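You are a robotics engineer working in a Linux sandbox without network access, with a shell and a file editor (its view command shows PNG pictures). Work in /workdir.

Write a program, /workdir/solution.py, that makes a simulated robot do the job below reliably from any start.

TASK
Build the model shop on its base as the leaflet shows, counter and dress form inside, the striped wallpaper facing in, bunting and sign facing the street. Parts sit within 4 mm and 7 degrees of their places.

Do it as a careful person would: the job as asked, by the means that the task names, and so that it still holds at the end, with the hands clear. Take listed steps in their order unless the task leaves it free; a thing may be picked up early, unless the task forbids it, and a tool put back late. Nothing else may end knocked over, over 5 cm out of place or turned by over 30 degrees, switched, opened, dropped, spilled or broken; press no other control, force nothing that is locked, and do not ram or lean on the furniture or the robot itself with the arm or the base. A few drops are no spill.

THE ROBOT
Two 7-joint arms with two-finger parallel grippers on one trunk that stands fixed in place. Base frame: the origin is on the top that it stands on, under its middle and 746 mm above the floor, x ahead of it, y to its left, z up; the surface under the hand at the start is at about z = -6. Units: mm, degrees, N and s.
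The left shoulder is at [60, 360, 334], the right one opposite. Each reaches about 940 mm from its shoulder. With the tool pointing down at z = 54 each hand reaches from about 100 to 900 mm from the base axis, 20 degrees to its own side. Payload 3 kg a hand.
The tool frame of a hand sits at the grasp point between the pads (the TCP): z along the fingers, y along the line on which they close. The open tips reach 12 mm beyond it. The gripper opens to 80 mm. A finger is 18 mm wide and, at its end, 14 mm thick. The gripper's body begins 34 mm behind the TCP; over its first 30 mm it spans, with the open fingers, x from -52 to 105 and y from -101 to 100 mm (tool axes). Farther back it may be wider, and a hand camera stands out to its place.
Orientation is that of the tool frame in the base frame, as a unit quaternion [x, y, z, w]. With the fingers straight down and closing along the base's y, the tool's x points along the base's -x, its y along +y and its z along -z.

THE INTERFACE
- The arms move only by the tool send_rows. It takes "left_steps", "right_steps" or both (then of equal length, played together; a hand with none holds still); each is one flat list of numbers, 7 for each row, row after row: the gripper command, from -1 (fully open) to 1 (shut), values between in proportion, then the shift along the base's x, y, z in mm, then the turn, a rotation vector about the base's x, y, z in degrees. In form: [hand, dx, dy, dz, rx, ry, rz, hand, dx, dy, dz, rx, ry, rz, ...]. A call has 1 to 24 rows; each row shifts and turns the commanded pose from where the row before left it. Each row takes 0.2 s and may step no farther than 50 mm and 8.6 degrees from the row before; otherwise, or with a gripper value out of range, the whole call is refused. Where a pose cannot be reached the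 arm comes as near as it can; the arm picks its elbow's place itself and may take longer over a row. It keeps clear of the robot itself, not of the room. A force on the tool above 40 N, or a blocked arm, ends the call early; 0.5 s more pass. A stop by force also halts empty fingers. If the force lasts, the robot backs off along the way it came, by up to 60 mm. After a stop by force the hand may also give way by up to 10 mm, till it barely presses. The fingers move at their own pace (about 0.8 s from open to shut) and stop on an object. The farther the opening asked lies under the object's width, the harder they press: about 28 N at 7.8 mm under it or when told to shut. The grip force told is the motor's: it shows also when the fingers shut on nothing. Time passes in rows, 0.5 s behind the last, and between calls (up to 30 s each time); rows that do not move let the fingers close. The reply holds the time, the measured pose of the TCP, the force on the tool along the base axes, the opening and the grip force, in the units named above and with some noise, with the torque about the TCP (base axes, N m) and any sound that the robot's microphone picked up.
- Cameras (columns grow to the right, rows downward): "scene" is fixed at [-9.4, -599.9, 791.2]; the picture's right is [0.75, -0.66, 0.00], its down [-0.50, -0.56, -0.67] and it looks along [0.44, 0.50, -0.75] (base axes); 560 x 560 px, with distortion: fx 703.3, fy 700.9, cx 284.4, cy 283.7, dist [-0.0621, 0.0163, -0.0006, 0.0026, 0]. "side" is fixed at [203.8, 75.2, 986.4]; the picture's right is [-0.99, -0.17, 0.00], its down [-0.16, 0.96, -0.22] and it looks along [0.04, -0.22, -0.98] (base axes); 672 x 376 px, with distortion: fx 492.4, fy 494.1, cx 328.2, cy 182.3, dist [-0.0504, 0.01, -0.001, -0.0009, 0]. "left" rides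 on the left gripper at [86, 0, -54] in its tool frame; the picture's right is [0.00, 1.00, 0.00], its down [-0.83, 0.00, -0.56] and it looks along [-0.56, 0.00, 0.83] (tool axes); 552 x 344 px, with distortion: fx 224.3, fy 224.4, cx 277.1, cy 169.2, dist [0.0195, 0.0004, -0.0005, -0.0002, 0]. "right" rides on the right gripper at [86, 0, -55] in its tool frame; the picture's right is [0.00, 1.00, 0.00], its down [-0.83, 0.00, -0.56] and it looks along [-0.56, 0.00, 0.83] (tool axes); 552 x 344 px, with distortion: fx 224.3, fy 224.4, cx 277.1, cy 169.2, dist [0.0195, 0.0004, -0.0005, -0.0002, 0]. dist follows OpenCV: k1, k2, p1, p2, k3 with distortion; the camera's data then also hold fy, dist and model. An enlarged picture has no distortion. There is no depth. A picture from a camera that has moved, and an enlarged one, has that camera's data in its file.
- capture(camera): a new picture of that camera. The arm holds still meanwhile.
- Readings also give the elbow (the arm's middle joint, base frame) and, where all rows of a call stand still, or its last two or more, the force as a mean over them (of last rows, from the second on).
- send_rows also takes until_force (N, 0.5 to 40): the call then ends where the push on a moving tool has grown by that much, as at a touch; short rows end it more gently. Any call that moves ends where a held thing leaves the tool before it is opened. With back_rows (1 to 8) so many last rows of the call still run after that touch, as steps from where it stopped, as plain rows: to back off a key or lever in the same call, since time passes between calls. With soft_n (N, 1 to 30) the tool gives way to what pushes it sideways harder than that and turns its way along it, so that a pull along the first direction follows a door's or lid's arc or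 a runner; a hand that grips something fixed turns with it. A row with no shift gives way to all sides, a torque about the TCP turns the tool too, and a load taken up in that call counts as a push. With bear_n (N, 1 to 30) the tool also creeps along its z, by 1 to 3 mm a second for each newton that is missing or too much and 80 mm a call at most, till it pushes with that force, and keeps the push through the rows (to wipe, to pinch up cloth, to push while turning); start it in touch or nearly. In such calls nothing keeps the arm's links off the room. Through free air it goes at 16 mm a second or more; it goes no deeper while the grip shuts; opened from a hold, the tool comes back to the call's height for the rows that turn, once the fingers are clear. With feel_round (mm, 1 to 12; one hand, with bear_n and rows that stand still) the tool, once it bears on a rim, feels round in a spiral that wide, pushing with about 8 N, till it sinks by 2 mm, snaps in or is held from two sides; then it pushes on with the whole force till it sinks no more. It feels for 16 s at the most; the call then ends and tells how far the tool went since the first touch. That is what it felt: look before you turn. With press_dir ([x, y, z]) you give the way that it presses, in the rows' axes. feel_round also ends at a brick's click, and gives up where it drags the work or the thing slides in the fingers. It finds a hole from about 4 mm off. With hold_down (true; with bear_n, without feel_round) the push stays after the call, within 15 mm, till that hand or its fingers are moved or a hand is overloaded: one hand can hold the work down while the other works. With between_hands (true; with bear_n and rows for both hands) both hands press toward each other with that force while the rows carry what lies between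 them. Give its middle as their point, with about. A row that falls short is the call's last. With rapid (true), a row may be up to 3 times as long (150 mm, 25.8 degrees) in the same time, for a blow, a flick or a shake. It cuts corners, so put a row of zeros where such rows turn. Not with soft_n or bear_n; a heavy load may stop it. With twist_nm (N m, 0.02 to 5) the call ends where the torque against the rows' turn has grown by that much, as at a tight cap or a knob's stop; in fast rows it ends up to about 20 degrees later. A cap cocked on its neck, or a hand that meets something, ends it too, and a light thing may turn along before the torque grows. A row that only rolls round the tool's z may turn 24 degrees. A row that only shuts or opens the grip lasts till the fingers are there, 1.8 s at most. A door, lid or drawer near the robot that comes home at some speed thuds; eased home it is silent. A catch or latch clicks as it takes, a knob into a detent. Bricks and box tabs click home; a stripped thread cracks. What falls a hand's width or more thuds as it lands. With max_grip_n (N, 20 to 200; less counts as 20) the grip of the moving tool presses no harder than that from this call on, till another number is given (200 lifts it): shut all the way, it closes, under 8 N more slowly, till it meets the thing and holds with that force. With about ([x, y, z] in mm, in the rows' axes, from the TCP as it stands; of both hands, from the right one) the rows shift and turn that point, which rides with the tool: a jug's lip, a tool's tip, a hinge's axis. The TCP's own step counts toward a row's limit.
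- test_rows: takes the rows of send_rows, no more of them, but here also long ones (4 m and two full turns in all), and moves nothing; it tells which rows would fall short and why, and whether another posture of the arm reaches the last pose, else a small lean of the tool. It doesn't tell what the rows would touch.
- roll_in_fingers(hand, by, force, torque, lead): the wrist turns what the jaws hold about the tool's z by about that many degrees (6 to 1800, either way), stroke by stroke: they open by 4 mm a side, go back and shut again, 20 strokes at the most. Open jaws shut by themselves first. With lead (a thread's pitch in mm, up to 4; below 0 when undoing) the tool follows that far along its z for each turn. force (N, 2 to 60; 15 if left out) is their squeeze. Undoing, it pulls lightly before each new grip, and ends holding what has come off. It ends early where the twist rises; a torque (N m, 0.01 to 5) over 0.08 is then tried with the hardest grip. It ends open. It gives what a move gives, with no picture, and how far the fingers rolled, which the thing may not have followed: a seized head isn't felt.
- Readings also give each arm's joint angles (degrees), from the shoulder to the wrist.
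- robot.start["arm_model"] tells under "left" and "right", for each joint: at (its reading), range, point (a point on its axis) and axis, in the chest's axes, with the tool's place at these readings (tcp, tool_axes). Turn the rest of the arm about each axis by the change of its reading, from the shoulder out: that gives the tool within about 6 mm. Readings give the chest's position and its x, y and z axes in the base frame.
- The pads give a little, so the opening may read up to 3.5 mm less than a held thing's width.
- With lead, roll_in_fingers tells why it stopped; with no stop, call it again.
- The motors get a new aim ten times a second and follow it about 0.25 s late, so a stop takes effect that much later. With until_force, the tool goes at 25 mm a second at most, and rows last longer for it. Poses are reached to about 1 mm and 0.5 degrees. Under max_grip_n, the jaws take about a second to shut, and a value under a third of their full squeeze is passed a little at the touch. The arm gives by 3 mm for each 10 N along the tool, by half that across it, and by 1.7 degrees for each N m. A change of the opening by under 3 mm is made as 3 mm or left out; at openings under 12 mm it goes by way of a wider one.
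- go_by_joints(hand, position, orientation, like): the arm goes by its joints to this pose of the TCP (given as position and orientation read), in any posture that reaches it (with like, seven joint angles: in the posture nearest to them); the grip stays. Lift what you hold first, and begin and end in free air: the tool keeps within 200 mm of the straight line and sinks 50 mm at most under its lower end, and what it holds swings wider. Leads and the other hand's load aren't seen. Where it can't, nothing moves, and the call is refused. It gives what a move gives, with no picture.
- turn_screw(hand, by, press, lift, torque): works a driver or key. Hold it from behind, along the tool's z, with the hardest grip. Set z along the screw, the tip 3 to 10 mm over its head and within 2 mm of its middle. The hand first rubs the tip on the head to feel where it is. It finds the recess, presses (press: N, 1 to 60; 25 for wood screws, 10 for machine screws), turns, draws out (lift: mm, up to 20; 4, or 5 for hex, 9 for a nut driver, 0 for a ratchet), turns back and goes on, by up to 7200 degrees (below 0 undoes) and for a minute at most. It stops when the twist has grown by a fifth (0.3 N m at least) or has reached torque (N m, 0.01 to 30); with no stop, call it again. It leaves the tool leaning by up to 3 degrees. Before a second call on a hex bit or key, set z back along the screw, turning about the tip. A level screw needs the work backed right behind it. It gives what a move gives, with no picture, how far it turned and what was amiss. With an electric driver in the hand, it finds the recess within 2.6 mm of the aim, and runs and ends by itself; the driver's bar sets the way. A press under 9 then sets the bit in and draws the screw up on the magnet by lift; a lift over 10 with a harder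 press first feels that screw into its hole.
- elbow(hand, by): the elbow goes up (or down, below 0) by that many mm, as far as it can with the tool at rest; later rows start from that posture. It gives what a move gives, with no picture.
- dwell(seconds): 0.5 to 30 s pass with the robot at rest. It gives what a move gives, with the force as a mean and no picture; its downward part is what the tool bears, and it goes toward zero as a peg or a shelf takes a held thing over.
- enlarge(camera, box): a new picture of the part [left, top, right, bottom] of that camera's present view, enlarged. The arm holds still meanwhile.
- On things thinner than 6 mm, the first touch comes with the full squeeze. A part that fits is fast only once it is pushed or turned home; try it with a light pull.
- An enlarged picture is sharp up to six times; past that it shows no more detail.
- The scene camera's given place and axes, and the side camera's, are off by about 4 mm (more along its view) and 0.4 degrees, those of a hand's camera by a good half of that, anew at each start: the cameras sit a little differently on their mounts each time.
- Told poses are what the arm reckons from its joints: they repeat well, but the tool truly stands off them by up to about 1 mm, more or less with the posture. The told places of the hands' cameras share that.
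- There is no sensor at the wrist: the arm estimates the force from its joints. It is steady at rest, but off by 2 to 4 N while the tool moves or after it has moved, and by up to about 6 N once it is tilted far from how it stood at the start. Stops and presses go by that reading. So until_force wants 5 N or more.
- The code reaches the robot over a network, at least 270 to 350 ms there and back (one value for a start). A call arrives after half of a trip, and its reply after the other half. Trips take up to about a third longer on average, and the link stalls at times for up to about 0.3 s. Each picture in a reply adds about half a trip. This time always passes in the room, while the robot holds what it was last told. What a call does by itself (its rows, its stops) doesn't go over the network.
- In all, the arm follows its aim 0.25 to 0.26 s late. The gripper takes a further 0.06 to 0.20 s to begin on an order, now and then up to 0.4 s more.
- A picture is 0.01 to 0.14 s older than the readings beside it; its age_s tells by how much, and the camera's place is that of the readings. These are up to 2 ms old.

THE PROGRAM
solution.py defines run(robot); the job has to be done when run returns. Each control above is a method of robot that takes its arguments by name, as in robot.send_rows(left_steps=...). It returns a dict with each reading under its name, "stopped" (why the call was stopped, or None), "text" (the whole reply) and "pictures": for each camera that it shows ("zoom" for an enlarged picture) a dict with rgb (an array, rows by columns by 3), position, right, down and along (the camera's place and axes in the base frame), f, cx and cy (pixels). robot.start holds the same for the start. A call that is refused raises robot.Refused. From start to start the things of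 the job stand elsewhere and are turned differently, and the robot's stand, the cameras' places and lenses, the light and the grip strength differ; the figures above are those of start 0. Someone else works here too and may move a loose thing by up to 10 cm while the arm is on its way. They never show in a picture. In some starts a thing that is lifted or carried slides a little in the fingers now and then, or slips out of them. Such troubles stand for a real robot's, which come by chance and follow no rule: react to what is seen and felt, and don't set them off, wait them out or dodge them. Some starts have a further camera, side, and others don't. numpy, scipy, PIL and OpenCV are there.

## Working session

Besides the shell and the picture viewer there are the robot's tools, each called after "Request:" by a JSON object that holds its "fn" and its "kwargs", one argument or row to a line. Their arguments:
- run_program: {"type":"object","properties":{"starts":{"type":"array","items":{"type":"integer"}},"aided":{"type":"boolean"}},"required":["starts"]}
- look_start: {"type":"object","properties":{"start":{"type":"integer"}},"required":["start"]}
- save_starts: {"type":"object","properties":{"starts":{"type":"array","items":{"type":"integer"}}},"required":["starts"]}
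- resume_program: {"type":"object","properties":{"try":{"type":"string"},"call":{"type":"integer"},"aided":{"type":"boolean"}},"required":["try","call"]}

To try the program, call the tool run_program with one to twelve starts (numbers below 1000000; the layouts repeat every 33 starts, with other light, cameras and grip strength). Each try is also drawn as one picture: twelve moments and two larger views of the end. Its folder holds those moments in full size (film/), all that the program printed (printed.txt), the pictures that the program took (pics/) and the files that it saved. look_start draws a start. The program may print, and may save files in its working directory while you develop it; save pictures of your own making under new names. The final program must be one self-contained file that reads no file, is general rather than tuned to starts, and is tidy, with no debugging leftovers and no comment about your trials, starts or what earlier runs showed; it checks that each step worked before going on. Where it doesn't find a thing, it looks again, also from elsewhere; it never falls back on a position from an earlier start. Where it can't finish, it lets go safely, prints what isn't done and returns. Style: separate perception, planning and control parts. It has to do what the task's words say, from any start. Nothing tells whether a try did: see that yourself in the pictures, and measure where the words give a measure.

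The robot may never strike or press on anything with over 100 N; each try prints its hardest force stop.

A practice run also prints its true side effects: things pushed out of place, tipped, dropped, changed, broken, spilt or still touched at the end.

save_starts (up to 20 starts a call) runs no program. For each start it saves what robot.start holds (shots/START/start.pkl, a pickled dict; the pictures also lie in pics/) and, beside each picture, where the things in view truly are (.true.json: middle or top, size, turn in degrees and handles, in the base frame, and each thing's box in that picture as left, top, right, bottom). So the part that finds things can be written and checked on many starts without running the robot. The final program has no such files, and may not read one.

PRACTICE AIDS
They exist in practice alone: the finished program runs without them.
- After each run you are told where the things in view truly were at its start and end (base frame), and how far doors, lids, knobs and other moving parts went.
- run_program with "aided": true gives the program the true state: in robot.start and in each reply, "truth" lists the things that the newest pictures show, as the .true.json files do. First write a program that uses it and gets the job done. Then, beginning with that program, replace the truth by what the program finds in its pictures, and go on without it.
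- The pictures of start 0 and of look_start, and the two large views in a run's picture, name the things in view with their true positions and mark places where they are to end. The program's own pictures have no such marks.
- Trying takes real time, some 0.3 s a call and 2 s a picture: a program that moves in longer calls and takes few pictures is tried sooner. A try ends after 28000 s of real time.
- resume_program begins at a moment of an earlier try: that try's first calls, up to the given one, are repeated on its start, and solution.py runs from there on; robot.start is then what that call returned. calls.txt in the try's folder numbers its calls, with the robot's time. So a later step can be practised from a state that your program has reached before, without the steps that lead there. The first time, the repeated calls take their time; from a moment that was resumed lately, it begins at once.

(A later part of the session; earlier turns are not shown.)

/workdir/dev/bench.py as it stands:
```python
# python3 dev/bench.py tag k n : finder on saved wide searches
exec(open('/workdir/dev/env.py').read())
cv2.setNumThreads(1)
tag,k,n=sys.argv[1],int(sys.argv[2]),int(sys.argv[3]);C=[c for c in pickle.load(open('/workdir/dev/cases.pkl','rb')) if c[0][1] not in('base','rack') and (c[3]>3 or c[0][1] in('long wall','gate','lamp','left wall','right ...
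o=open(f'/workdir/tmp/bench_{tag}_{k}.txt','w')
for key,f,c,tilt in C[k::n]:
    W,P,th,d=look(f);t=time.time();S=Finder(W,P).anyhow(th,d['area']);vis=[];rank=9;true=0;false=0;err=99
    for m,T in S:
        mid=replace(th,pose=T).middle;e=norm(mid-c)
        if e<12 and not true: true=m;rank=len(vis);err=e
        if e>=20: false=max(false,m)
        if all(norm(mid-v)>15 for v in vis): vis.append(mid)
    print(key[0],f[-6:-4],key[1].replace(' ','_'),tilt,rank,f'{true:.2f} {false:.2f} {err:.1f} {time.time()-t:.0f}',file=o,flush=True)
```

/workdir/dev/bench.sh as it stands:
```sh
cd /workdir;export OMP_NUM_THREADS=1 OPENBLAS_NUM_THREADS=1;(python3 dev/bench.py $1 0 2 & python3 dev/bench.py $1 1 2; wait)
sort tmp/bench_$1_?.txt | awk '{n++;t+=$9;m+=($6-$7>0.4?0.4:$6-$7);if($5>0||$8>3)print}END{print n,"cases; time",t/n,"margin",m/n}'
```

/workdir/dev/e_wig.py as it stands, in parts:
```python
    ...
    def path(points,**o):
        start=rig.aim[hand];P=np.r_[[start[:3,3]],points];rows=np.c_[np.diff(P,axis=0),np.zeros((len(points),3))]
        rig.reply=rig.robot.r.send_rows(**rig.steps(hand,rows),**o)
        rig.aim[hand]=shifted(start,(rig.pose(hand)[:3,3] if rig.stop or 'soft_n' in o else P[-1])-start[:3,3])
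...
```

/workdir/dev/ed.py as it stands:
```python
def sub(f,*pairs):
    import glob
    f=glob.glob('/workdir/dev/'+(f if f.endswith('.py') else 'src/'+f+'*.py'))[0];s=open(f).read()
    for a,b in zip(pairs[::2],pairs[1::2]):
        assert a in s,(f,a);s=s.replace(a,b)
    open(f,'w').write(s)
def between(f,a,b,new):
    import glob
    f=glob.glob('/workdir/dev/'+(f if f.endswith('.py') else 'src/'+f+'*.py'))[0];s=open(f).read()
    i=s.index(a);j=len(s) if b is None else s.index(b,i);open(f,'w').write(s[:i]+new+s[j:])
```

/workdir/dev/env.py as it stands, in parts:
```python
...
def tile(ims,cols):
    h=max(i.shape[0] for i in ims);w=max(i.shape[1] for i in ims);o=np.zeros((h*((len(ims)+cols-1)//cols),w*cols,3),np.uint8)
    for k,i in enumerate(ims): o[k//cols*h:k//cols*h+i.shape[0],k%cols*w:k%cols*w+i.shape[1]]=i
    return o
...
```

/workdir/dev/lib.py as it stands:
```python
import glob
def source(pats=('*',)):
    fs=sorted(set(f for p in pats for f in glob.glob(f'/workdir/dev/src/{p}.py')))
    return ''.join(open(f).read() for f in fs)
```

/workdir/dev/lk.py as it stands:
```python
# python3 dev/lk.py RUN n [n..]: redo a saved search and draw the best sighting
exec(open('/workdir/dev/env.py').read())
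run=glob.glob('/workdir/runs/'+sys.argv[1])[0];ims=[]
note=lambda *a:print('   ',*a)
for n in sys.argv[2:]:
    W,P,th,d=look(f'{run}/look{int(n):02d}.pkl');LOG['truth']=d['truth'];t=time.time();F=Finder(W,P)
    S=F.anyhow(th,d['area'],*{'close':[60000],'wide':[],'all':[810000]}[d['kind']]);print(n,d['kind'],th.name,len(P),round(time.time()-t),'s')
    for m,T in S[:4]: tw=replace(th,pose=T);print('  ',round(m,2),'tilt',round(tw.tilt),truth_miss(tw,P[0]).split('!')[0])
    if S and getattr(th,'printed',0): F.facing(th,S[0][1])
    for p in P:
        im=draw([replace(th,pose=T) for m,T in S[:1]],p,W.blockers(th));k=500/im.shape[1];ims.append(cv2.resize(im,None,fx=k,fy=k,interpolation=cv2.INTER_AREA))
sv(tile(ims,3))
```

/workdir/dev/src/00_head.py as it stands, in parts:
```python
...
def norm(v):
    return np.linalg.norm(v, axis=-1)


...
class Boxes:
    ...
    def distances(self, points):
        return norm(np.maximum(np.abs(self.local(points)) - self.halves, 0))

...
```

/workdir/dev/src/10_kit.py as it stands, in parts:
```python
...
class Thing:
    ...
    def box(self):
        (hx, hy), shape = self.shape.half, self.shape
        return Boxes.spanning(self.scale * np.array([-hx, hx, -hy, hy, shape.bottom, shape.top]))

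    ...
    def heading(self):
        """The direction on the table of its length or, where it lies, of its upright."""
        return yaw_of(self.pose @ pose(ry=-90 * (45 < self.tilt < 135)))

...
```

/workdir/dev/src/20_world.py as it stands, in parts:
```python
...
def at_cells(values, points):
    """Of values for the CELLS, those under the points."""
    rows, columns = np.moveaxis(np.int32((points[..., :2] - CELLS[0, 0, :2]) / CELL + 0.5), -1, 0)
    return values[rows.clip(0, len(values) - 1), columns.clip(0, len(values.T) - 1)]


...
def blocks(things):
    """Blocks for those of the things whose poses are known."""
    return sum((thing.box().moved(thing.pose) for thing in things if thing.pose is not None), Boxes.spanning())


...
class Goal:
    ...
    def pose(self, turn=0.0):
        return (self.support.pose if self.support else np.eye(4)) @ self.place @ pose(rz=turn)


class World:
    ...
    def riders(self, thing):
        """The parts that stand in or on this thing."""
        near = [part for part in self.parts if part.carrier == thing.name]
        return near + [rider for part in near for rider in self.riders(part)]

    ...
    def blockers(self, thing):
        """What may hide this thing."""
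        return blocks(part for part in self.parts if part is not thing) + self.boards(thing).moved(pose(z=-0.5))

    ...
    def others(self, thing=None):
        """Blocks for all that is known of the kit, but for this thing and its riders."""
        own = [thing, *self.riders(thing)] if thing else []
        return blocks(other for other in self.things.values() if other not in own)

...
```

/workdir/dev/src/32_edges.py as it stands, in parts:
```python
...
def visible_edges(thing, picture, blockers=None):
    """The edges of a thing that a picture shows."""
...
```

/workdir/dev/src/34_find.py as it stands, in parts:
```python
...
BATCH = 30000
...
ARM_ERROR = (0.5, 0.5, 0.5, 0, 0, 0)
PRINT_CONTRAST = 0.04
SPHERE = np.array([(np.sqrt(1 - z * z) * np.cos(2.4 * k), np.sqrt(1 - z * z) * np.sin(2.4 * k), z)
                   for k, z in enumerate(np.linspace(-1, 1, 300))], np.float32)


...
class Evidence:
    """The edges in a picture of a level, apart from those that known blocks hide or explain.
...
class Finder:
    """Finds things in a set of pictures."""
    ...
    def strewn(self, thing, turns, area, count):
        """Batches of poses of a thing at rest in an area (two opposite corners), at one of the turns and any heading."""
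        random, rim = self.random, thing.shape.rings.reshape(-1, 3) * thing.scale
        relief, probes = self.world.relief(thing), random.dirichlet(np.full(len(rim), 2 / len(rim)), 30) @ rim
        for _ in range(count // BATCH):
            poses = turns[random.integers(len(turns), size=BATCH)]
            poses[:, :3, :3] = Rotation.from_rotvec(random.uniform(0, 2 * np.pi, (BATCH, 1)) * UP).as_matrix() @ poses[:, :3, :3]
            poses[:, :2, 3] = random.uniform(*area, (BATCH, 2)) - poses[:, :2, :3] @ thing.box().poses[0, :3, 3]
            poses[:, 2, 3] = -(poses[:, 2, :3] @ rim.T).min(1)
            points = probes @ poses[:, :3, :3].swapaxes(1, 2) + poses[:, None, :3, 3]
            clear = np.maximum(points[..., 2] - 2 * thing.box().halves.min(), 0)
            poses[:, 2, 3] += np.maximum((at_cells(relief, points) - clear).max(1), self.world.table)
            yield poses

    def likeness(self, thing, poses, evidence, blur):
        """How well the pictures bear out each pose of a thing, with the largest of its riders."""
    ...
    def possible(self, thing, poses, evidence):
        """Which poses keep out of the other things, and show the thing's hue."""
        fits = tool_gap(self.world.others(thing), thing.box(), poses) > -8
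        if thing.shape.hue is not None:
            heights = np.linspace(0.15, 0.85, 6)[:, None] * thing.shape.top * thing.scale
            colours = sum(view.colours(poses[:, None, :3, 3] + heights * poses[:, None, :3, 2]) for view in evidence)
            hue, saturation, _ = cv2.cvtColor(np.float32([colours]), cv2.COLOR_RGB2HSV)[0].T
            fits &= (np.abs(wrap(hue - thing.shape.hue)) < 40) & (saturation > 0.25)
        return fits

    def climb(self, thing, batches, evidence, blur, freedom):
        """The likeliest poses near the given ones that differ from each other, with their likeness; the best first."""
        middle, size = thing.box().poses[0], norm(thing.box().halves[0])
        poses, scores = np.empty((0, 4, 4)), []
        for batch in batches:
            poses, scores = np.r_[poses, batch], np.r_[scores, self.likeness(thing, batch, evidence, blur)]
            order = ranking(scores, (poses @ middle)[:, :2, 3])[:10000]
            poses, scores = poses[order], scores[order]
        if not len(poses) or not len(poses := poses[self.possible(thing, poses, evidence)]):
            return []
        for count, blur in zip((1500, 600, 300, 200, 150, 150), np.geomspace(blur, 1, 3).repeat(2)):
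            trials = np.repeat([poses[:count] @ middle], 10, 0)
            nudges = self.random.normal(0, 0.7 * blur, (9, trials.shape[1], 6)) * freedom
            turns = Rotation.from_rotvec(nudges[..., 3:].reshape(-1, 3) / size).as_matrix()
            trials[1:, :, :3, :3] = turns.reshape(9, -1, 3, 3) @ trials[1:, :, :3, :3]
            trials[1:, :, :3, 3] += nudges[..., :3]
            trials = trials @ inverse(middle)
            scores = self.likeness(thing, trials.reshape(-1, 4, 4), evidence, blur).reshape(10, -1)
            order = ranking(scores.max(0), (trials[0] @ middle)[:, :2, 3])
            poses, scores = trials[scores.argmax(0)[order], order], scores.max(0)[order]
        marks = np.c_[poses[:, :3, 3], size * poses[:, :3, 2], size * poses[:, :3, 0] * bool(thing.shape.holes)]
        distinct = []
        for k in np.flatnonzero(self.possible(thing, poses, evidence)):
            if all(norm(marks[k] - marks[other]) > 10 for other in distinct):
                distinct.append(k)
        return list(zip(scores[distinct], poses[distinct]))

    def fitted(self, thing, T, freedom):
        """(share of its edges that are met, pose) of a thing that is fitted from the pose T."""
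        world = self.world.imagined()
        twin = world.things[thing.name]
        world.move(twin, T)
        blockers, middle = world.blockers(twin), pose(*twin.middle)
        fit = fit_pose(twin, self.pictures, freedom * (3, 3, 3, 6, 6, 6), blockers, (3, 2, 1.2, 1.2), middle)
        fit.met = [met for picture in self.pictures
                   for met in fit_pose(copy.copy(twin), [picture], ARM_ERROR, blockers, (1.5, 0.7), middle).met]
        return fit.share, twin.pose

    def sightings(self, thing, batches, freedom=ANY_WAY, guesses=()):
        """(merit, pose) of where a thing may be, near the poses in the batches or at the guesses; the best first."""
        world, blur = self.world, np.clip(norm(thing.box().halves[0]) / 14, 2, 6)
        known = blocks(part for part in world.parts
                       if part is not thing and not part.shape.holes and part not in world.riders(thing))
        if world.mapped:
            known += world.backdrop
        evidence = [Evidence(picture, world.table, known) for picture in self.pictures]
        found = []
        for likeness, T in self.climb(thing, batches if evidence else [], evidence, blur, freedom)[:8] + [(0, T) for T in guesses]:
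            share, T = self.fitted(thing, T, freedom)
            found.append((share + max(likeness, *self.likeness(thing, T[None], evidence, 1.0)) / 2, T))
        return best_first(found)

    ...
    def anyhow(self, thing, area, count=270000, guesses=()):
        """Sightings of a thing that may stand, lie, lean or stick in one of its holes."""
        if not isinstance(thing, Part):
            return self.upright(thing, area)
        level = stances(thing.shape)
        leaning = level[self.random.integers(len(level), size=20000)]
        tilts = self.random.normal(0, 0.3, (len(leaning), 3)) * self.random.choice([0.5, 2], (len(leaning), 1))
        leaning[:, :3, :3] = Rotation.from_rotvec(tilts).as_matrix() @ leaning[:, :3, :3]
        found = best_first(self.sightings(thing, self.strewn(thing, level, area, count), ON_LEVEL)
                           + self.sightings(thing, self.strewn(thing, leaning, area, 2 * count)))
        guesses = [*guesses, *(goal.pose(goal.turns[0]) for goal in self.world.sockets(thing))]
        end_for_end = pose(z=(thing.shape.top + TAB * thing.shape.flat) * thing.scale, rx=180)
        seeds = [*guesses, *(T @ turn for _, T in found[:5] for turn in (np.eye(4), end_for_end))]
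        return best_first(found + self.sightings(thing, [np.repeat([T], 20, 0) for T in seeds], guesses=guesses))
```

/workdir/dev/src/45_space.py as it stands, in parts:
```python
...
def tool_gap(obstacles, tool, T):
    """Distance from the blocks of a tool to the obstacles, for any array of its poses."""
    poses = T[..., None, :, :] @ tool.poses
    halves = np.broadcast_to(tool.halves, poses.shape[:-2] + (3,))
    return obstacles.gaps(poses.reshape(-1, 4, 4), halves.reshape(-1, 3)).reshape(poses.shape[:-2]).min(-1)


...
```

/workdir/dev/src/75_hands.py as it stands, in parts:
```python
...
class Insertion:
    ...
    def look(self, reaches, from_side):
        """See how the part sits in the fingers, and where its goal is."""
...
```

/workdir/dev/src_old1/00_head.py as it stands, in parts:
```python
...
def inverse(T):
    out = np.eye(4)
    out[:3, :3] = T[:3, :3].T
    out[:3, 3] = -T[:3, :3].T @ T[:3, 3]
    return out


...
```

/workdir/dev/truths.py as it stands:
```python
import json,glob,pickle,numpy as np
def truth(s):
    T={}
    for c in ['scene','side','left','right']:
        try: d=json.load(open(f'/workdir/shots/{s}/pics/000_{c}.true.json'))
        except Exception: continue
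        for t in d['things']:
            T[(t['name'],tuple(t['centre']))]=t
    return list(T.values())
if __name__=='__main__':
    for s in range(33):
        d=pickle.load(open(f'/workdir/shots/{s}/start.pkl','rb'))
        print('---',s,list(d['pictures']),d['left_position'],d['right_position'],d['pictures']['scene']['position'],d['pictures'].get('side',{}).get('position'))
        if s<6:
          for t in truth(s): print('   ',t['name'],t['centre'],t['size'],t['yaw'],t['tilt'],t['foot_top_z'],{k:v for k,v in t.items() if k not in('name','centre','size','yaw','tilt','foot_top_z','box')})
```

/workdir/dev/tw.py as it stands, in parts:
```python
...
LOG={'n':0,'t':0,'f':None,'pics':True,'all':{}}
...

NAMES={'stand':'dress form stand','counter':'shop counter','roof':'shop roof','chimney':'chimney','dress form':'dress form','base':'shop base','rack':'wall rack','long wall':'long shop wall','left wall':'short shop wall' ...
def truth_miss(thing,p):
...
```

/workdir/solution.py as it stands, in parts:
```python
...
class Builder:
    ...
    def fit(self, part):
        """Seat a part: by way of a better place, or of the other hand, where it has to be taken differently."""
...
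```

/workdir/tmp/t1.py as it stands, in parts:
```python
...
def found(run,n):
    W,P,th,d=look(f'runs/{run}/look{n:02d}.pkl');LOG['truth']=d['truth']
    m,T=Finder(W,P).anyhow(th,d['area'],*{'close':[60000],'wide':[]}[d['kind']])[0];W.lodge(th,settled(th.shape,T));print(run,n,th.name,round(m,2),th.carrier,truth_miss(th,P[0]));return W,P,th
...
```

```bash
cd /workdir && sed -i '/F.facing/d' dev/lk.py && python3 dev/lk.py 034_start16 15; grep -E "examined|====|TROUBLE" runs/034_start16/log.txt | awk '$1>800 && $1<1400' | cut -c1-110
```

```text
15 wide left wall 3 13 s
   0.91 tilt 1 [-8.5 55.9 -9.4] tilt 37 
   0.63 tilt 0 [ -9.5  51.1 -17.1] tilt 37 
   0.62 tilt 178 [ -9.3  48.5 -26.1] tilt 37 
   0.59 tilt 11 [126.6 138.2  -8.9] tilt 37 
   801 TROUBLE the left wall is not where it was
   859 examined left wall 0.616 3.259 [-6.6 57.7 -8.8] tilt 37 !!! tool [ 49.5 -30.3   8.9]
   877 examined left wall 0.938 178.92 [ -3.5  59.2 -15.4] tilt 37 !!! tool [ 52.2 -28.1  15.6]
   877 ==== slide left wall [-35.   0.] 0.0
   901 TROUBLE the left wall is not where it was
   957 examined left wall 0.617 90.327 [-6.1 41.1  5.5] tilt 37 !!! tool [ 34.7 -22.9  -5.5]
   976 examined left wall 0.729 90.369 [ -6.3  66.4 -25.7] tilt 37 !!! tool [ 40.1 -53.2  25.9]
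   976 ==== slide left wall [  0. -35.] 0.0
  1073 examined left wall 1.048 79.085 [-0.8  0.7 -0.3] tilt 79
  1073 ==== slide left wall [-30.31 -17.5 ] 0.0
  1173 examined left wall 1.101 90.0 [-0.1 -0.4  0.1] tilt 90
  1173 ==== rescue left wall left 4.443 42.273 [  0. -12.  13.]
  1202 ==== handover left wall right 6.168
  1257 ==== left wall right 0.678 lean -29.831 to base
  1266 TROUBLE the base is not where it was
  1318 examined base 1.116 0.0 [ 0.1 -0.1  0.3] tilt 0
  1318 ==== left wall right 3.709 lean -29.831 to base
  1364 ==== right wall left 0.971 lean 0.0 to base
  1393 TROUBLE the right wall is not where it was
```

View /workdir/tmp/m.png

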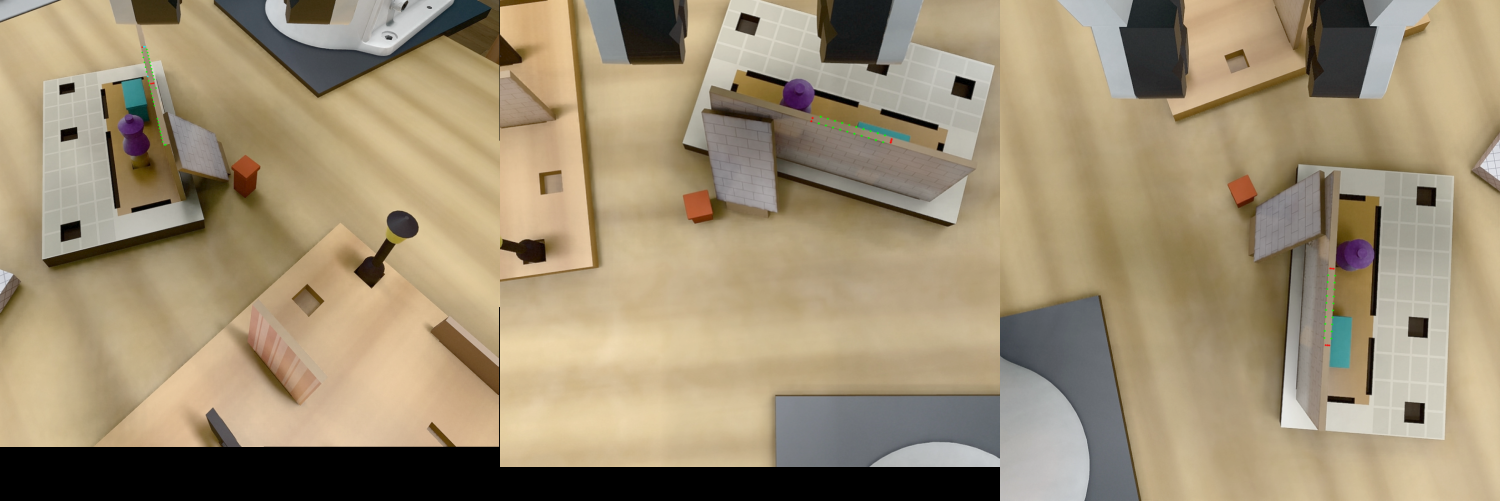

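```bash
cd /workdir && cat > tmp/e.py <<'EOF'
import sys;sys.path.insert(0,'dev')
from ed import *
sub('34','''        fits = tool_gap(self.world.others(thing), thing.box(), poses) > -8
''','''        others, box = self.world.others(thing), thing.box()
        panels = blocks(part for part in self.world.parts if part.shape.flat and part not in (thing, *self.world.riders(thing)))
        fits = (tool_gap(others, box, poses) > -8) & (panels.distances((poses @ box.poses)[:, :3, 3]) > 0.5).all(1)
''','''            found.append((share + max(likeness, *self.likeness(thing, T[None], evidence, 1.0)) / 2, T))
''','''            if self.possible(thing, T[None], evidence)[0]:
                found.append((share + max(likeness, *self.likeness(thing, T[None], evidence, 1.0)) / 2, T))
''')
EOF
python3 tmp/e.py; cat > tmp/t3.py <<'EOF'
exec(open('/workdir/dev/env.py').read())
W,P,th,d=look('runs/034_start16/look15.pkl');LOG['truth']=d['truth']
t=[t for t in d['truth'] if t['name']=='short shop wall' and t['tilt']>3][0];print(t)
F=Finder(W,P)
known=blocks(p for p in W.parts if p is not th and not p.shape.holes);E=[Evidence(p,W.table,known) for p in P]
G=np.tile(pose(*t['centre']),(20000,1,1));G[:,:3,:3]=Rotation.random(20000).as_matrix();G=G@inverse(th.box().poses[0])
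m,T=F.sightings(th,[G])[0];print(m,replace(th,pose=T).middle,replace(th,pose=T).tilt)
print([F.likeness(th,T[None],E,b) for b in(3.2,1.8,1)],F.possible(th,T[None],E))
S=F.anyhow(th,d['area'])
for m,T in S[:5]: print(m,replace(th,pose=T).middle,round(replace(th,pose=T).tilt),[F.likeness(th,T[None],E,b) for b in(3.2,1.8,1)])
EOF
python3 tmp/t3.py
```

```text
{'name': 'short shop wall', 'centre': [295.0, -242.0, 29.0], 'size': [42.0, 4.0, 75.0], 'yaw': -106.0, 'tilt': 37, 'foot_top_z': [-8.0, 67.0]}
0.9644954881088874 [ 295.58 -241.27   30.39] 36.67348745285463
[array([0.52]), array([0.46]), array([0.42])] [ True]
0.8704511488857037 [ 301.75 -303.74   38.2 ] 1 [array([0.47]), array([0.39]), array([0.4])]
0.7708583665869753 [ 300.78 -305.65   42.94] 0 [array([0.39]), array([0.32]), array([0.34])]
0.5928890017770874 [ 171.06 -380.47   37.36] 16 [array([0.43]), array([0.38]), array([0.32])]
0.5843968602433456 [ 169.41 -381.47   30.09] 16 [array([0.44]), array([0.39]), array([0.34])]
0.5633771010138418 [ 166.96 -364.02   30.66] 11 [array([0.4]), array([0.3]), array([0.24])]
```

```bash
cd /workdir && cat >> tmp/t3.py <<'EOF'
for m,T in S[:2]:
    tw=replace(th,pose=T);print([(len(visible_edges(tw,p,W.blockers(th))),len(visible_edges(tw,p))) for p in P],tool_gap(W.others(th),th.box(),T))
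EOF
python3 tmp/t3.py | tail -2
```

```text
[(30, 57), (22, 87), (26, 77)] -7.96255046775115
[(39, 65), (25, 87), (26, 76)] -3.186430663644032
```

```bash
cd /workdir && cat > tmp/e.py <<'EOF'
import sys;sys.path.insert(0,'dev')
from ed import *
sub('34','''        for _ in range(count // BATCH):
''','''        for batch in range(count // BATCH):
''','''            poses[:, 2, 3] += np.maximum((at_cells(relief, points) - clear).max(1), self.world.table)
''','''            rests = np.sort(at_cells(relief, points) - clear)
            poses[:, 2, 3] += np.maximum(rests[:, -5 if batch % 2 else -1], self.world.table)
''','''        """Batches of poses of a thing at rest in an area (two opposite corners), at one of the turns and any heading."""
''','''        """Batches of poses of a thing at rest in an area (two opposite corners), at one of the turns and any heading.

        In every other batch it leans on what it barely overlaps, and does not lie on it.
        """
''','''        return fit.share, twin.pose
''','''        in_view = sum(map(len, fit.met)) / (sum(len(visible_edges(twin, picture)) for picture in self.pictures) + 1)
        return fit.share * min(in_view / 0.6, 1), twin.pose
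''','''"""(share of its edges that are met, pose) of a thing that is fitted from the pose T."""''','''"""(share of its edges that are met, less where most are hidden; pose) of a thing fitted from the pose T."""''')
EOF
python3 tmp/e.py; time bash dev/bench.sh c
```

```text
029_start8 18 stand 90 0 0.71 0.44 3.4 12
031_start18 05 window 20 0 0.69 0.63 9.4 12
034_start15 33 right_wall 0 1 0.83 0.86 4.9 12
034_start15 45 lamp 0 0 0.52 0.52 11.1 13
034_start16 13 long_wall 0 0 0.89 0.48 3.5 13
034_start16 15 left_wall 37 9 0.00 0.69 99.0 12
034_start16 27 right_wall 0 0 0.79 0.75 5.0 12
034_start16 50 gate 10 9 0.00 0.74 99.0 12
034_start16 56 sign 0 9 0.00 0.54 99.0 12
034_start17 05 counter 24 0 0.76 0.00 8.1 11
034_start17 22 long_wall 0 0 0.80 0.75 6.9 12
034_start19 38 long_wall 0 2 0.60 0.75 5.9 14
034_start19 40 left_wall 1 0 0.73 0.66 5.6 12
034_start19 54 gate 0 0 0.68 0.66 5.6 10
61 cases; time 11.8525 margin 0.217377
real	6m4.137s
user	11m40.161s
sys	0m11.596s
```

```bash
cd /workdir && cat > tmp/e.py <<'EOF'
import sys;sys.path.insert(0,'dev')
from ed import *
sub('34','''            if self.possible(thing, T[None], evidence)[0]:
                found.append(''','''            found.append(''','(tool_gap(others, box, poses) > -8)','(tool_gap(others, box, poses) > -10)')
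EOF
python3 tmp/e.py; time bash dev/bench.sh d; sort tmp/bench_d_?.txt | awk '$6<0.75'
```

```text
027_start0 03 stand 90 0 0.64 0.64 6.1 11
028_start1 08 stand 90 0 0.57 0.56 4.6 10
029_start8 18 stand 90 0 0.69 0.50 3.4 10
034_start16 15 left_wall 37 9 0.00 0.59 99.0 12
034_start17 22 long_wall 0 1 0.91 0.93 0.7 11
61 cases; time 11.4754 margin 0.278525
027_start0 03 stand 90 0 0.64 0.64 6.1 11
028_start1 08 stand 90 0 0.57 0.56 4.6 10
029_start8 18 stand 90 0 0.69 0.50 3.4 10
034_start15 07 stand 90 0 0.61 0.58 1.5 11
034_start16 15 left_wall 37 9 0.00 0.59 99.0 12
034_start17 87 middle_pot 81 0 0.74 0.51 1.0 13
real	5m54.457s
user	11m19.124s
sys	0m11.779s
```

```bash
cd /workdir && cat > tmp/e.py <<'EOF'
import sys;sys.path.insert(0,'dev')
from ed import *
sub('34','''        tilts = self.random.normal(0, 0.3, (len(leaning), 3)) * self.random.choice([0.5, 2], (len(leaning), 1))
''','''        tilts = self.random.normal(0, self.random.choice(LEAN_SPREADS, len(leaning)))
''','''PRINT_CONTRAST = 0.04
''','''PRINT_CONTRAST = 0.04
# How far, in radians about x, y and z, a part may lean from a stance: on a corner, or on one of its edges.
LEAN_SPREADS = [(0.15, 0.15, 0), (0.6, 0.6, 0), (0.6, 0, 0), (0, 0.6, 0)]
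''')
EOF
python3 tmp/e.py; python3 dev/lk.py 034_start16 15;python3 dev/lk.py 034_start17 22
```

```text
15 wide left wall 3 12 s
   0.61 tilt 1 [-9.1 54.1 -9.2] tilt 37 
   0.6 tilt 2 [-9.  54.3 -9.2] tilt 37 
   0.57 tilt 179 [-10.9  48.5  -9.6] tilt 37 
   0.56 tilt 20 [124.2 142.1  -7. ] tilt 37 
22 wide long wall 3 12 s
   0.91 tilt 0 [-0.7  0.2 -0.3] tilt 0
   0.91 tilt 0 [-0.7  0.2 -0.3] tilt 0
   0.87 tilt 22 [-135.5 -139.6   -0. ] tilt 0 
   0.82 tilt 179 [-0.7  0.5 -9.2] tilt 0 
```

View /workdir/tmp/m.png

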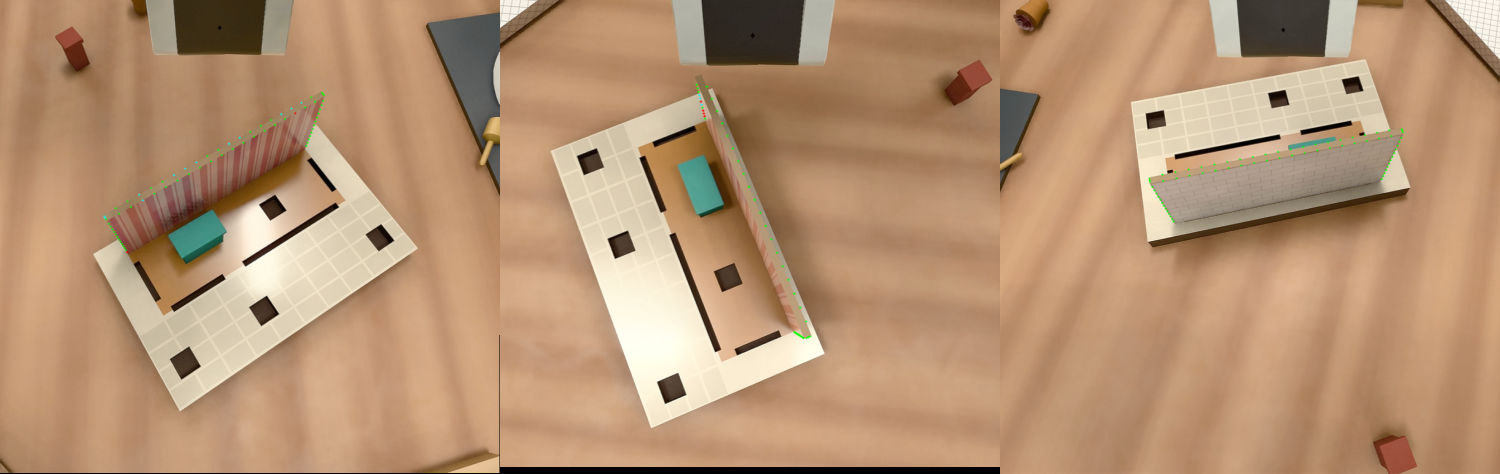

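```bash
cd /workdir && cat > tmp/t3.py <<'EOF'
exec(open('/workdir/dev/env.py').read())
W,P,th,d=look('runs/034_start16/look15.pkl');LOG['truth']=d['truth']
t=[t for t in d['truth'] if t['name']=='short shop wall' and t['tilt']>3][0];c=np.array(t['centre']);print(d['area'],W.table)
F=Finder(W,P);_l=F.likeness
def lk(thing,poses,ev,blur):
    s=_l(thing,poses,ev,blur);m=(poses@thing.box().poses)[:,:3,3];near=norm(m[:,:2]-c[:2])<10
    if len(s)>100 and near.any(): k=np.flatnonzero(near)[s[near].argmax()];R.append(f'{len(s)}:{s[k]:.2f}#{(s>s[k]).sum()}z{m[k,2]:.0f}')
    return s
R=[];F.likeness=lk
S=F.anyhow(th,d['area']);print(R)
EOF
python3 tmp/t3.py
```

```text
[[ 127.09 -385.39]
 [ 407.09 -105.39]] -5.0305349316018635
['30000:0.25#40z33', '30000:0.25#63z33', '30000:0.21#93z33', '30000:0.25#57z33', '30000:0.25#38z45', '30000:0.28#25z33', '30000:0.27#33z19', '30000:0.24#56z33', '30000:0.27#25z42', '15000:0.31#930z33', '6000:0.30#1961z46', '3000:0.19#2407z46', '30000:0.24#53z33', '30000:0.25#44z33', '30000:0.28#22z34', '30000:0.33#3z30', '30000:0.24#43z33', '30000:0.30#16z31', '30000:0.27#21z58', '30000:0.33#4z29', '30000:0.28#15z34', '30000:0.26#36z31', '30000:0.27#34z34', '30000:0.26#27z33', '30000:0.28#22z34', '30000:0.29#23z26', '30000:0.28#20z30', '30000:0.28#27z29', '30000:0.23#65z32', '30000:0.27#36z33', '15000:0.38#138z35', '6000:0.43#90z29', '3000:0.29#565z34', '2000:0.31#505z33', '1500:0.24#575z33', '1500:0.27#358z34']
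```

```bash
cd /workdir && cat > tmp/e.py <<'EOF'
import sys;sys.path.insert(0,'dev')
from ed import *
sub('34','''zip((1500, 600, 300, 200, 150, 150), np.geomspace(blur, 1, 3).repeat(2))''','''zip(np.geomspace(1500, 100, 15).astype(int), np.geomspace(blur, 1, 3).repeat(5))''')
EOF
python3 tmp/e.py; time bash dev/bench.sh e; sort tmp/bench_e_?.txt | awk '$6<0.75||$7>0.8'
```

```text
029_start8 18 stand 90 0 0.70 0.58 3.3 13
61 cases; time 13.541 margin 0.287377
027_start0 03 stand 90 0 0.62 0.52 2.7 13
028_start1 08 stand 90 0 0.68 0.61 0.7 11
029_start8 18 stand 90 0 0.70 0.58 3.3 13
034_start15 07 stand 90 0 0.63 0.56 2.9 13
034_start15 33 right_wall 0 0 0.96 0.85 1.3 14
034_start17 22 long_wall 0 0 0.98 0.95 2.5 14
034_start17 41 right_wall 104 0 1.01 0.89 1.3 14
034_start17 58 sign 90 0 0.98 0.85 1.3 13
034_start19 48 window 90 0 1.10 0.95 1.3 14
034_start19 50 window 90 0 1.13 0.96 0.4 14
real	6m57.189s
user	13m18.915s
sys	0m12.849s
```

```bash
cd /workdir && python3 dev/lg.py '035_start26' all | sed -n 3,12p | cut -c1-150; grep UNREACHED runs/035_start26/log.txt | head -2 | cut -c1-420; awk '$1>=432 && $1<=560' runs/035_start22/log.txt | grep -v aligned | cut -c1-170
```

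```text
170 counter left 1.7 L0.0: ^216 p9 p1
258 slide base [ 0. 25.] -120.0: w5 c6 E:base 1.25 t0
354 left pot right 13.6 L-58 to None: <UNREACHED right hand would fall short: row 6 (row 6: the arm would meet the robot's body; > <right hand does no
366 left pot left 14.6 L-58 to None: <UNREACHED left hand would fall short: row 6 (row 6: the arm would meet the robot's body; s> <left hand does not 
382 left pot right 16.6 L-58 to None: <UNREACHED right hand would fall short: row 6 (row 6: the arm would meet the robot's body; > <right hand does no
396 left pot left 17.6 L-58 to None: <UNREACHED left hand would fall short: row 6 (row 6: the arm would meet the robot's body; s> <left hand does not 
411 left pot right 19.6 L-58 to None: ^433 p1
469 stand left 0.9 L0.0: ^491 p-0
519 dress form left 0.8 L0 to stand: ^534 p0
562 long wall left 2.1 L12.0: ^579 p8 p0
   363 UNREACHED right hand would fall short: row 6 (row 6: the arm would meet the robot's body; short by 17.0 mm and 0.0 degrees; another posture of the arm reaches the last pose)
   379 UNREACHED left hand would fall short: row 6 (row 6: the arm would meet the robot's body; short by 16.0 mm and 0.0 degrees; another posture of the arm reaches the last pose)
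   432   fit 029_base 1.00/282 [0.1  0.34 0.16 0.01 0.04 0.03] true-est [0.1 0.3 0.3] tilt 0
   432   fit 030_stand 0.84/86 [ 0.02 -0.04  0.12 -0.78 -0.15  0.  ] true-est [0.1 0.6 0.8] tilt 0
   432 confirm stand 0.835
   432 ==== dress form left 1.17 lean 0.0 to stand
   438   fit 031_dress_form 0.73/134 [ 0.59 -0.89  0.55  0.03  0.01  0.  ] true-est [-0.3  0.3  0. ] tilt 0
   441   fit 032_dress_form 0.68/274 [ 0.15 -0.43 -0.39 -0.01  0.02 -0.  ] true-est [-0.4  0.8  0.9] tilt 0
   444   fit 033_dress_form 0.63/274 [-0.19  1.06  0.14  0.09  0.03 -0.  ] true-est [-0.3 -0.3  0.4] tilt 0
   448 shut 15.0 16.898 [-0.1 -1.2  1.2]
   448 lift
   454   fit 034_dress_form 0.73/122 [-0.08 -0.48  0.4  -0.05  0.73  0.  ] true-est [-0.2 -0.3  0.3] tilt 0
   454   fit 035_base 0.92/309 [0.18 0.02 0.16 0.02 0.   0.01] true-est [-0.1  0.3  0.3] tilt 0
   463   fit 036_dress_form 0.75/121 [-0.15 -0.    0.09 -0.02 -0.24 -0.  ] true-est [-0.1 -0.5 -0.1] tilt 1
   463   fit 037_base 0.94/359 [-0.   -0.17  0.09  0.06 -0.01 -0.02] true-est [-0.1  0.5  0.4] tilt 0
   467   REPLY send_rows ['stopped in row 6 (left hand): the fo']
   467 pushed 0 6.0 12.932 [-0.01  0.84]
   470   fit 038_dress_form 0.76/122 [-0.24 -0.    0.14 -0.07  0.04 -0.  ] true-est [-0.4 -0.6  0.3] tilt 1
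   470   fit 039_base 0.94/351 [ 0.05  0.14 -0.24  0.08 -0.03  0.02] true-est [-0.2  0.3  0.7] tilt 0
   478   REPLY send_rows ['stopped in row 21 (left hand): the f']
   478 pushed 1 6.0 13.069 [-1.76  1.71]
   481   fit 040_dress_form 0.77/121 [ 0.09  0.01 -0.02  0.02  0.08  0.  ] true-est [-0.7 -0.9  0. ] tilt 1
   481   fit 041_base 0.94/361 [-0.24  0.04 -0.16  0.06 -0.01  0.  ] true-est [0.1 0.3 0.6] tilt 0
   494   fit 042_dress_form 0.73/341 [ 0.1  -0.01 -0.07  0.12  0.03  0.   -0.14 -0.23  0.46 -0.45  0.33  0.06] true-est [-0.5 -0.9  0.1] tilt 1
   494   fit 043_dress_form 0.73/341 [ 0.1  -0.01 -0.07  0.12  0.03  0.   -0.14 -0.23  0.46 -0.45  0.33  0.06] true-est [-0.5 -0.9  0.1] tilt 1
   494   fit 044_dress_form 0.73/341 [ 0.1  -0.01 -0.07  0.12  0.03  0.   -0.14 -0.23  0.46 -0.45  0.33  0.06] true-est [-0.5 -0.9  0.1] tilt 1
   494 inspected 0.718 [-0.02 -0.09 -0.07] [-0.04 -0.12 -0.  ]
   512   REPLY send_rows ['stopped in row 21 (left hand): the f']
   512 pushed 2 6.0 13.178 [-2.62  0.98]
   514   fit 045_dress_form 0.76/123 [-0.13  0.    0.1  -0.13  0.05 -0.  ] true-est [-0.5 -0.6  0. ] tilt 1
   514   fit 046_base 0.94/349 [ 0.25  0.14 -0.18  0.05  0.   -0.01] true-est [-0.2  0.1  0.6] tilt 0
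   523   REPLY send_rows ['stopped in row 23 (left hand): the f']
   523 pushed 3 6.0 12.975 [0.42 2.26]
   525   fit 047_dress_form 0.79/123 [ 0.03  0.01  0.06 -0.01  0.51  0.  ] true-est [-0.9 -0.6  0.2] tilt 0
   525   fit 048_base 0.94/365 [-0.11 -0.17 -0.16  0.07  0.    0.01] true-est [-0.1  0.3  0.6] tilt 0
   540   fit 049_dress_form 0.73/344 [ 0.05 -0.01 -0.02  0.11  0.09 -0.   -0.   -0.29  0.37 -0.44  0.12  0.13] true-est [-0.9 -0.5  0.2] tilt 0
   540   fit 050_dress_form 0.73/344 [ 0.05 -0.01 -0.02  0.11  0.09 -0.   -0.   -0.29  0.37 -0.44  0.12  0.13] true-est [-0.9 -0.5  0.2] tilt 0
   540   fit 051_dress_form 0.73/344 [ 0.05 -0.01 -0.02  0.11  0.09 -0.   -0.   -0.29  0.37 -0.44  0.12  0.13] true-est [-0.9 -0.5  0.2] tilt 0
   540 inspected 0.727 [ 0.02 -0.03 -0.02] [ 0.01 -0.14 -0.  ]
   558   REPLY send_rows ['stopped in row 23 (left hand): the f']
   558 pushed 4 6.0 12.316 [-0.55 -1.12]
   560   fit 052_dress_form 0.75/123 [-0.04 -0.02  0.02 -0.03 -0.06 -0.  ] true-est [-0.3 -1.  -0.2] tilt 1
   560   fit 053_base 0.95/367 [ 0.08 -0.1  -0.11  0.05  0.   -0.  ] true-est [-0.1  0.4  0.6] tilt 0
```

```bash
cd /workdir && python3 dev/lg.py '03[3-5]*' all | grep -E "dress form.*to stand" | sed 's/.*stand://' | tr '\n' '|' | cut -c1-900; cat dev/show.py; python3 dev/show.py 035_start22 47 50 51
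```

```text
 ^468 p-0| ^297 p1| ^456 p0| ^405 p-0| ^312 p-0| ^538 <LETGO> <dress form LOST> w11 c12 E:dres 1.05 t0| ^611 p0| ^690 <LETGO> <dress form LOST> w13 c14 E:dres 0.45 t1 (-2,6,-8 t0) a15 c16 E:dres 0.47 t153 (-26,-631,38 t0) c17 E:dres 0.50 t146 (122,-375,41 t0) c18 E:dres 0.47 t138 (126,-378,38 t0) <dress form LOST> w19 c20 E:dres 0.47 t98 (6,5,-8 t0) a21 c22 E:dres 0.53 t144 (126,-374,41 t0) <dress form LOST> w23 c24 E:dres 0.42 t110 (7,-2,-10 t0) a25 c26 E:dres 0.47 t151 (-24,-637,41 t0) c27 E:dres 0.61 t148 (128,-378,42 t0) c2| ^412 p-0| ^448 p13 p13 p13 p13 p12 p-0| ^302 p-0| ^514 p-0| ^337 p0| ^534 p0|
exec(open('/workdir/dev/env.py').read())
S=shots(glob.glob('/workdir/runs/'+sys.argv[1]+'*')[0]);ims=[]
for a in sys.argv[2:]:
    ks=list(map(int,a.split('+')));p=S[ks[0]][1]
    im=draw([S[ks[0]][0]],p,S[ks[0]][2]).copy()
    for k in ks[1:]:
        o=draw([S[k][0]],p,S[k][2]);m=(o!=draw([],p)).any(-1);im[m]=o[m]
    cv2.putText(im,a+' '+S[ks[0]][0].name,(4,14),0,.5,(255,0,255),1,cv2.LINE_AA);ims.append(im)
sv(tile(ims,3 if len(ims)>4 or len(ims)==3 else 2))
```

View /workdir/tmp/m.png

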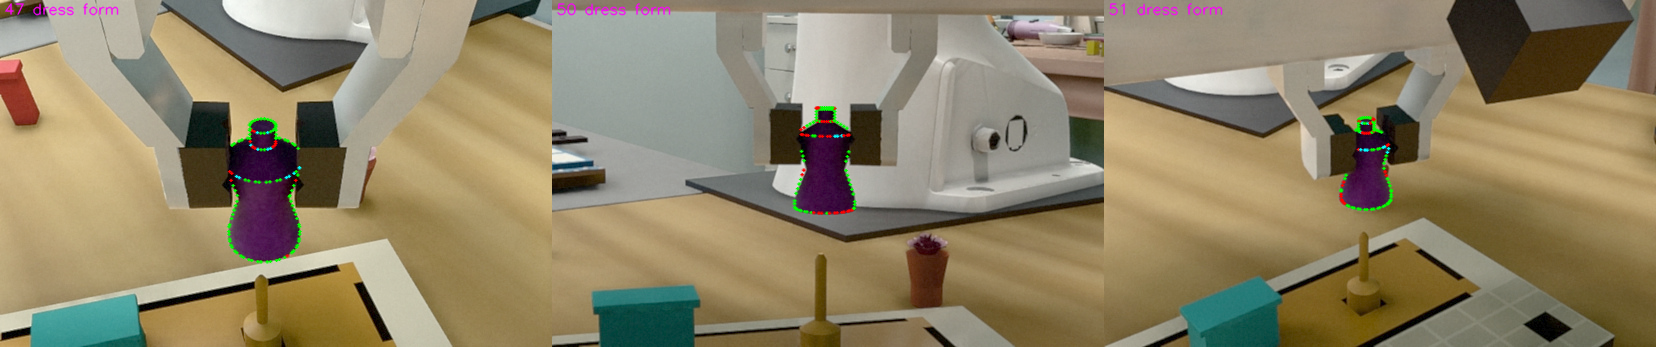

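```bash
cd /workdir && awk '$1>=435 && $1<=580' runs/035_start23/log.txt | grep -v -E "aligned|REPLY" | cut -c1-130 | head -34
```

```text
   435   fit 044_base 0.95/225 [ 0.09 -0.29  0.11  0.02 -0.03 -0.02] true-est [-0.1  0.1  0.1] tilt 0
   435   fit 045_left_wall 0.94/34 [ 0.19  0.38  0.73  0.35 -0.22 -0.04] true-est [ 0.4 -0.3 -0.9] tilt 0
   435 confirm left wall 0.941
   435 ==== right wall left 5.024 lean 12.0 to base
   442   fit 046_rack 0.98/64 [-0.12  0.    0.05  0.   -0.   -0.18] true-est [0.2 0.7 0.2] tilt 0
   445   fit 047_rack 0.79/57 [ 0.21 -0.24 -0.18  0.04 -0.02  0.14] true-est [-0.   1.   0.4] tilt 0
   448   fit 048_rack 0.74/40 [-0.64 -0.52 -0.25  0.01 -0.   -0.02] true-est [0.6 1.5 0.5] tilt 0
   452 shut 4.3 4.284 [1.9 2.  2.2]
   452 lift
   461   fit 049_right_wall 0.95/57 [-0.    0.5   0.    0.08  0.   -0.15] true-est [-0.4  1.6 -0.1] tilt 0
   461   fit 050_base 0.99/164 [-0.1   0.1   0.21  0.01 -0.01  0.02] true-est [0. 0. 0.] tilt 0
   471   fit 051_right_wall 0.94/57 [-0.    0.01  0.    0.06 -0.    0.03] true-est [-0.6  1.1  0.2] tilt 0
   471   fit 052_base 1.00/223 [ 0.23 -0.21  0.31  0.02  0.02 -0.  ] true-est [-0.2  0.2 -0.1] tilt 0
   476 pushed 0 6.0 8.062 [-0.22 -0.01]
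   477   fit 053_right_wall 0.84/57 [-0.   -0.02  0.   -0.11  0.   -0.1 ] true-est [-0.   0.9 -0. ] tilt 0
   477   fit 054_base 0.99/202 [-0.24 -0.    0.01  0.    0.01 -0.02] true-est [0.1 0.2 0.2] tilt 0
   487 pushed 1 6.0 9.045 [-0.8  -2.16]
   489   fit 055_right_wall 0.84/57 [-0.    0.01  0.    0.09 -0.    0.1 ] true-est [-0.4  0.9 -0.2] tilt 0
   489   fit 056_base 0.99/209 [ 0.32  0.03  0.    0.01 -0.01  0.01] true-est [-0.3  0.2  0.2] tilt 0
   489 NOVIEW 1
   509 pushed 2 6.0 9.05 [-2.17 -1.4 ]
   510   fit 057_right_wall 0.80/57 [-0.   -0.01  0.    0.13  0.   -0.05] true-est [ 0.1  1.1 -0.1] tilt 0
   510   fit 058_base 0.99/218 [-0.25  0.2   0.17  0.03  0.   -0.  ] true-est [-0.   0.   0.1] tilt 0
   521 pushed 3 6.0 9.149 [-1.19 -1.3 ]
   523   fit 059_right_wall 0.84/57 [-0.   -0.01  0.   -0.17  0.   -0.01] true-est [-0.1  1.3 -0.4] tilt 0
   523   fit 060_base 0.99/206 [-0.02 -0.22  0.34  0.01  0.01 -0.01] true-est [ 0.   0.2 -0.1] tilt 0
   523 NOVIEW 1
   542 pushed 4 6.0 9.05 [-2.43 -1.94]
   544   fit 061_right_wall 0.84/57 [-0.    0.01  0.    0.13  0.    0.01] true-est [-0.2  0.8  0.5] tilt 0
   544   fit 062_base 0.99/221 [ 0.22 -0.06  0.18  0.02 -0.01  0.02] true-est [-0.2  0.3  0.1] tilt 0
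   556 pushed 5 6.0 -0.156 [-0.49 -1.98]
   561   fit 063_base 0.96/151 [-0.39  0.86  0.24  0.02 -0.01 -0.26] true-est [ 0.2  0.4 -0. ] tilt 0
   561   fit 064_right_wall 0.92/55 [ 0.05 -0.08  0.32 -0.77  0.04 -0.02] true-est [-0.2  0.9 -0.5] tilt 1
   561 confirm right wall 0.92
```

```bash
cd /workdir && cat dev/pushes.py; python3 dev/pushes.py '03[35]*'; python3 dev/show.py 035_start23 46 47 48
```

```text
import sys,glob,re,collections
D=collections.defaultdict(list)
for f in sorted(sum((glob.glob('/workdir/runs/'+a+'/log.txt') for a in sys.argv[1:]),[])):
    cur=None
    for l in open(f):
        m=re.search(r'==== (.*) (left|right) [\d.]+ lean (\S+) to (\w+)',l)
        if m:
            cur=[f'L{float(m[3]):.0f}'] if abs(float(m[3]))>1 else []
            if m[4]!='None': D[m[1].replace('left ','').replace('right ','').replace('middle ','')].append(cur)
        m=re.search(r'(pushed|felt) \S+ \S+ (\S+) .*\[([^\]]*)\]',l)
        if m and cur is not None and len(cur)<5: cur.append(m[1][0]+f"{float(m[2]):.1f}"+('('+','.join(f'{float(x):.1f}' for x in m[3].split())+')' if float(m[2])>2 or m[1]=='felt' else ''))
for k,v in D.items(): print(k,' | '.join(' '.join(c) for c in v if c and c[-1][0]!='L'))
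counter L-30 p7.4(0.2,0.0) p8.4(-0.6,-0.4) p8.2(-0.7,-1.3) p1.0 | p9.0(0.5,-0.0) p0.3 | L-12 p-0.3 | L22 p8.2(0.3,-0.7) p1.0 | L12 p7.8(-0.3,-0.2) p-0.0 | p-0.0 | p8.1(0.5,-0.2) p-0.3 | p0.4 | L-40 p8.1(0.1,0.2) p-0.3 | L12 p7.6(0.2,-0.4) p0.2 | p8.9(-0.2,0.1) p0.6
stand L6 p0.8 | p0.0 | L12 p7.7(0.2,-0.1) p-0.3 | p-0.4 | L30 p7.8(-0.6,-0.2) p-0.1 | p-0.5 | p7.9(-0.2,0.5) p8.3(0.5,1.9) p-0.8 | L-22 p0.4 | p8.3(0.6,0.3) p-0.5 | p-0.3 | p-0.2
dress form L12 p-0.2 | p0.6 | L-22 p0.1 | p-0.0 | p-0.1 | L12 p-0.3 | p12.9(-0.0,0.8) p13.1(-1.8,1.7) p13.2(-2.6,1.0) p13.0(0.4,2.3) p12.3(-0.6,-1.1) | L12 p-0.1 | L12 p-0.3 | p0.1 | p0.2
long wall p6.9(0.1,-0.1) p0.5 | p7.8(0.2,0.5) p0.1 | p7.7(-0.6,0.0) p-0.1 | p-0.4 | L12 p-0.0 | p7.5(0.2,0.3) p0.1 | p7.3(-0.7,0.1) p0.1 | p-0.1 | L12 p0.0 | L12 p7.9(0.1,-0.1) p0.1
wall L12 p-0.3 | L12 p8.1(-0.3,-0.8) p-0.4 | p0.4 | p-0.4 | L-12 p0.1 | p0.2 | p0.4 | p-0.3 | L-12 p0.1 | p0.0 | p8.1(0.1,0.1) p0.3 | p7.5(-0.6,0.1) p-0.4 | p7.2(-0.4,-0.2) p8.3(-1.4,-0.0) p0.1 | p0.1 | p0.0 | L12 p8.1(-0.2,-0.0) p9.0(-0.8,-2.2) p9.1(-2.2,-1.4) p9.1(-1.2,-1.3) | L-12 p0.2 | p-0.2 | L-12 p0.5 | p7.8(-0.1,0.3) p0.1
window p0.2 | p-0.2 | p-0.1 | p-0.0 | p7.1(-0.7,-0.1) p0.2 | p-0.1 | p-0.1 | L12 p7.9(0.4,0.5) p-0.3 | p0.0 | p7.5(-0.2,-0.1) p-0.2
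gate p-0.1 | p0.6 | p0.4 | p7.3(-0.2,-0.7) p0.1 | p-0.0 | p-0.3 | p0.1 | p0.1 | p0.1 | p8.5(-0.5,-0.1) p0.4
roof L30 p0.0 | L-12 p0.3 | L-12 p-0.2 | p-0.2 | p0.1 | p-0.1 | L36 p0.4 | L-12 p0.2 | p0.1 | p0.2
chimney L30 p7.2(-0.3,0.8) p-0.1 | L-12 p0.3 | p0.7 | L-22 p0.1 | p-0.7 | p9.3(-0.5,0.7) p0.4 | L12 p7.3(0.0,0.3) p-0.3 | L22 p8.6(0.0,0.4) p0.3 | p-0.5 | L22 p-0.1
sign p0.2 | p-0.0 | p-0.0 | p-0.0 | p0.1 | p7.3(0.0,0.2) p-0.5 | p-0.1 | p8.2(0.1,0.5) p-0.1 | p6.8(0.0,0.7) p-0.3 | p-0.2
lamp p10.0(0.5,0.9) p9.6(-0.1,-0.1) p0.4 | p2.2(1.8,-0.2) | p1.3 | p0.9 | p9.9(-0.2,0.6) p9.5(-0.8,2.5) p-0.0 | p1.0 | p1.0 | L12 p0.8 | L-12 p0.9 | L12 p10.9(-0.5,-0.0) | L-12 p1.3
pot L-22 p7.8(-0.7,-0.6) p7.5(-1.2,-0.6) p-0.1 | L30 p8.2(-0.6,-0.8) p6.3(-1.0,-1.1) p-0.4 | L30 p0.2 | L30 p8.2(0.2,-0.4) p-0.2 | L-12 p0.5 | L30 p7.4(-0.6,0.7) p-0.0 | L30 p0.3 | L30 p-0.1 | L30 p7.4(-0.1,-0.1) p-0.2 | L30 p6.8(-0.3,0.2) p-0.5 | L30 p0.1 | L30 p7.6(-0.2,-0.3) p-0.5 | L-22 p0.4 | L30 p7.4(0.4,0.3) p-0.1 | L30 p0.2 | L30 p0.2 | L30 p-0.1 | L30 p0.3 | L30 p7.9(-0.5,0.5) p-0.5 | L30 p1.0
```

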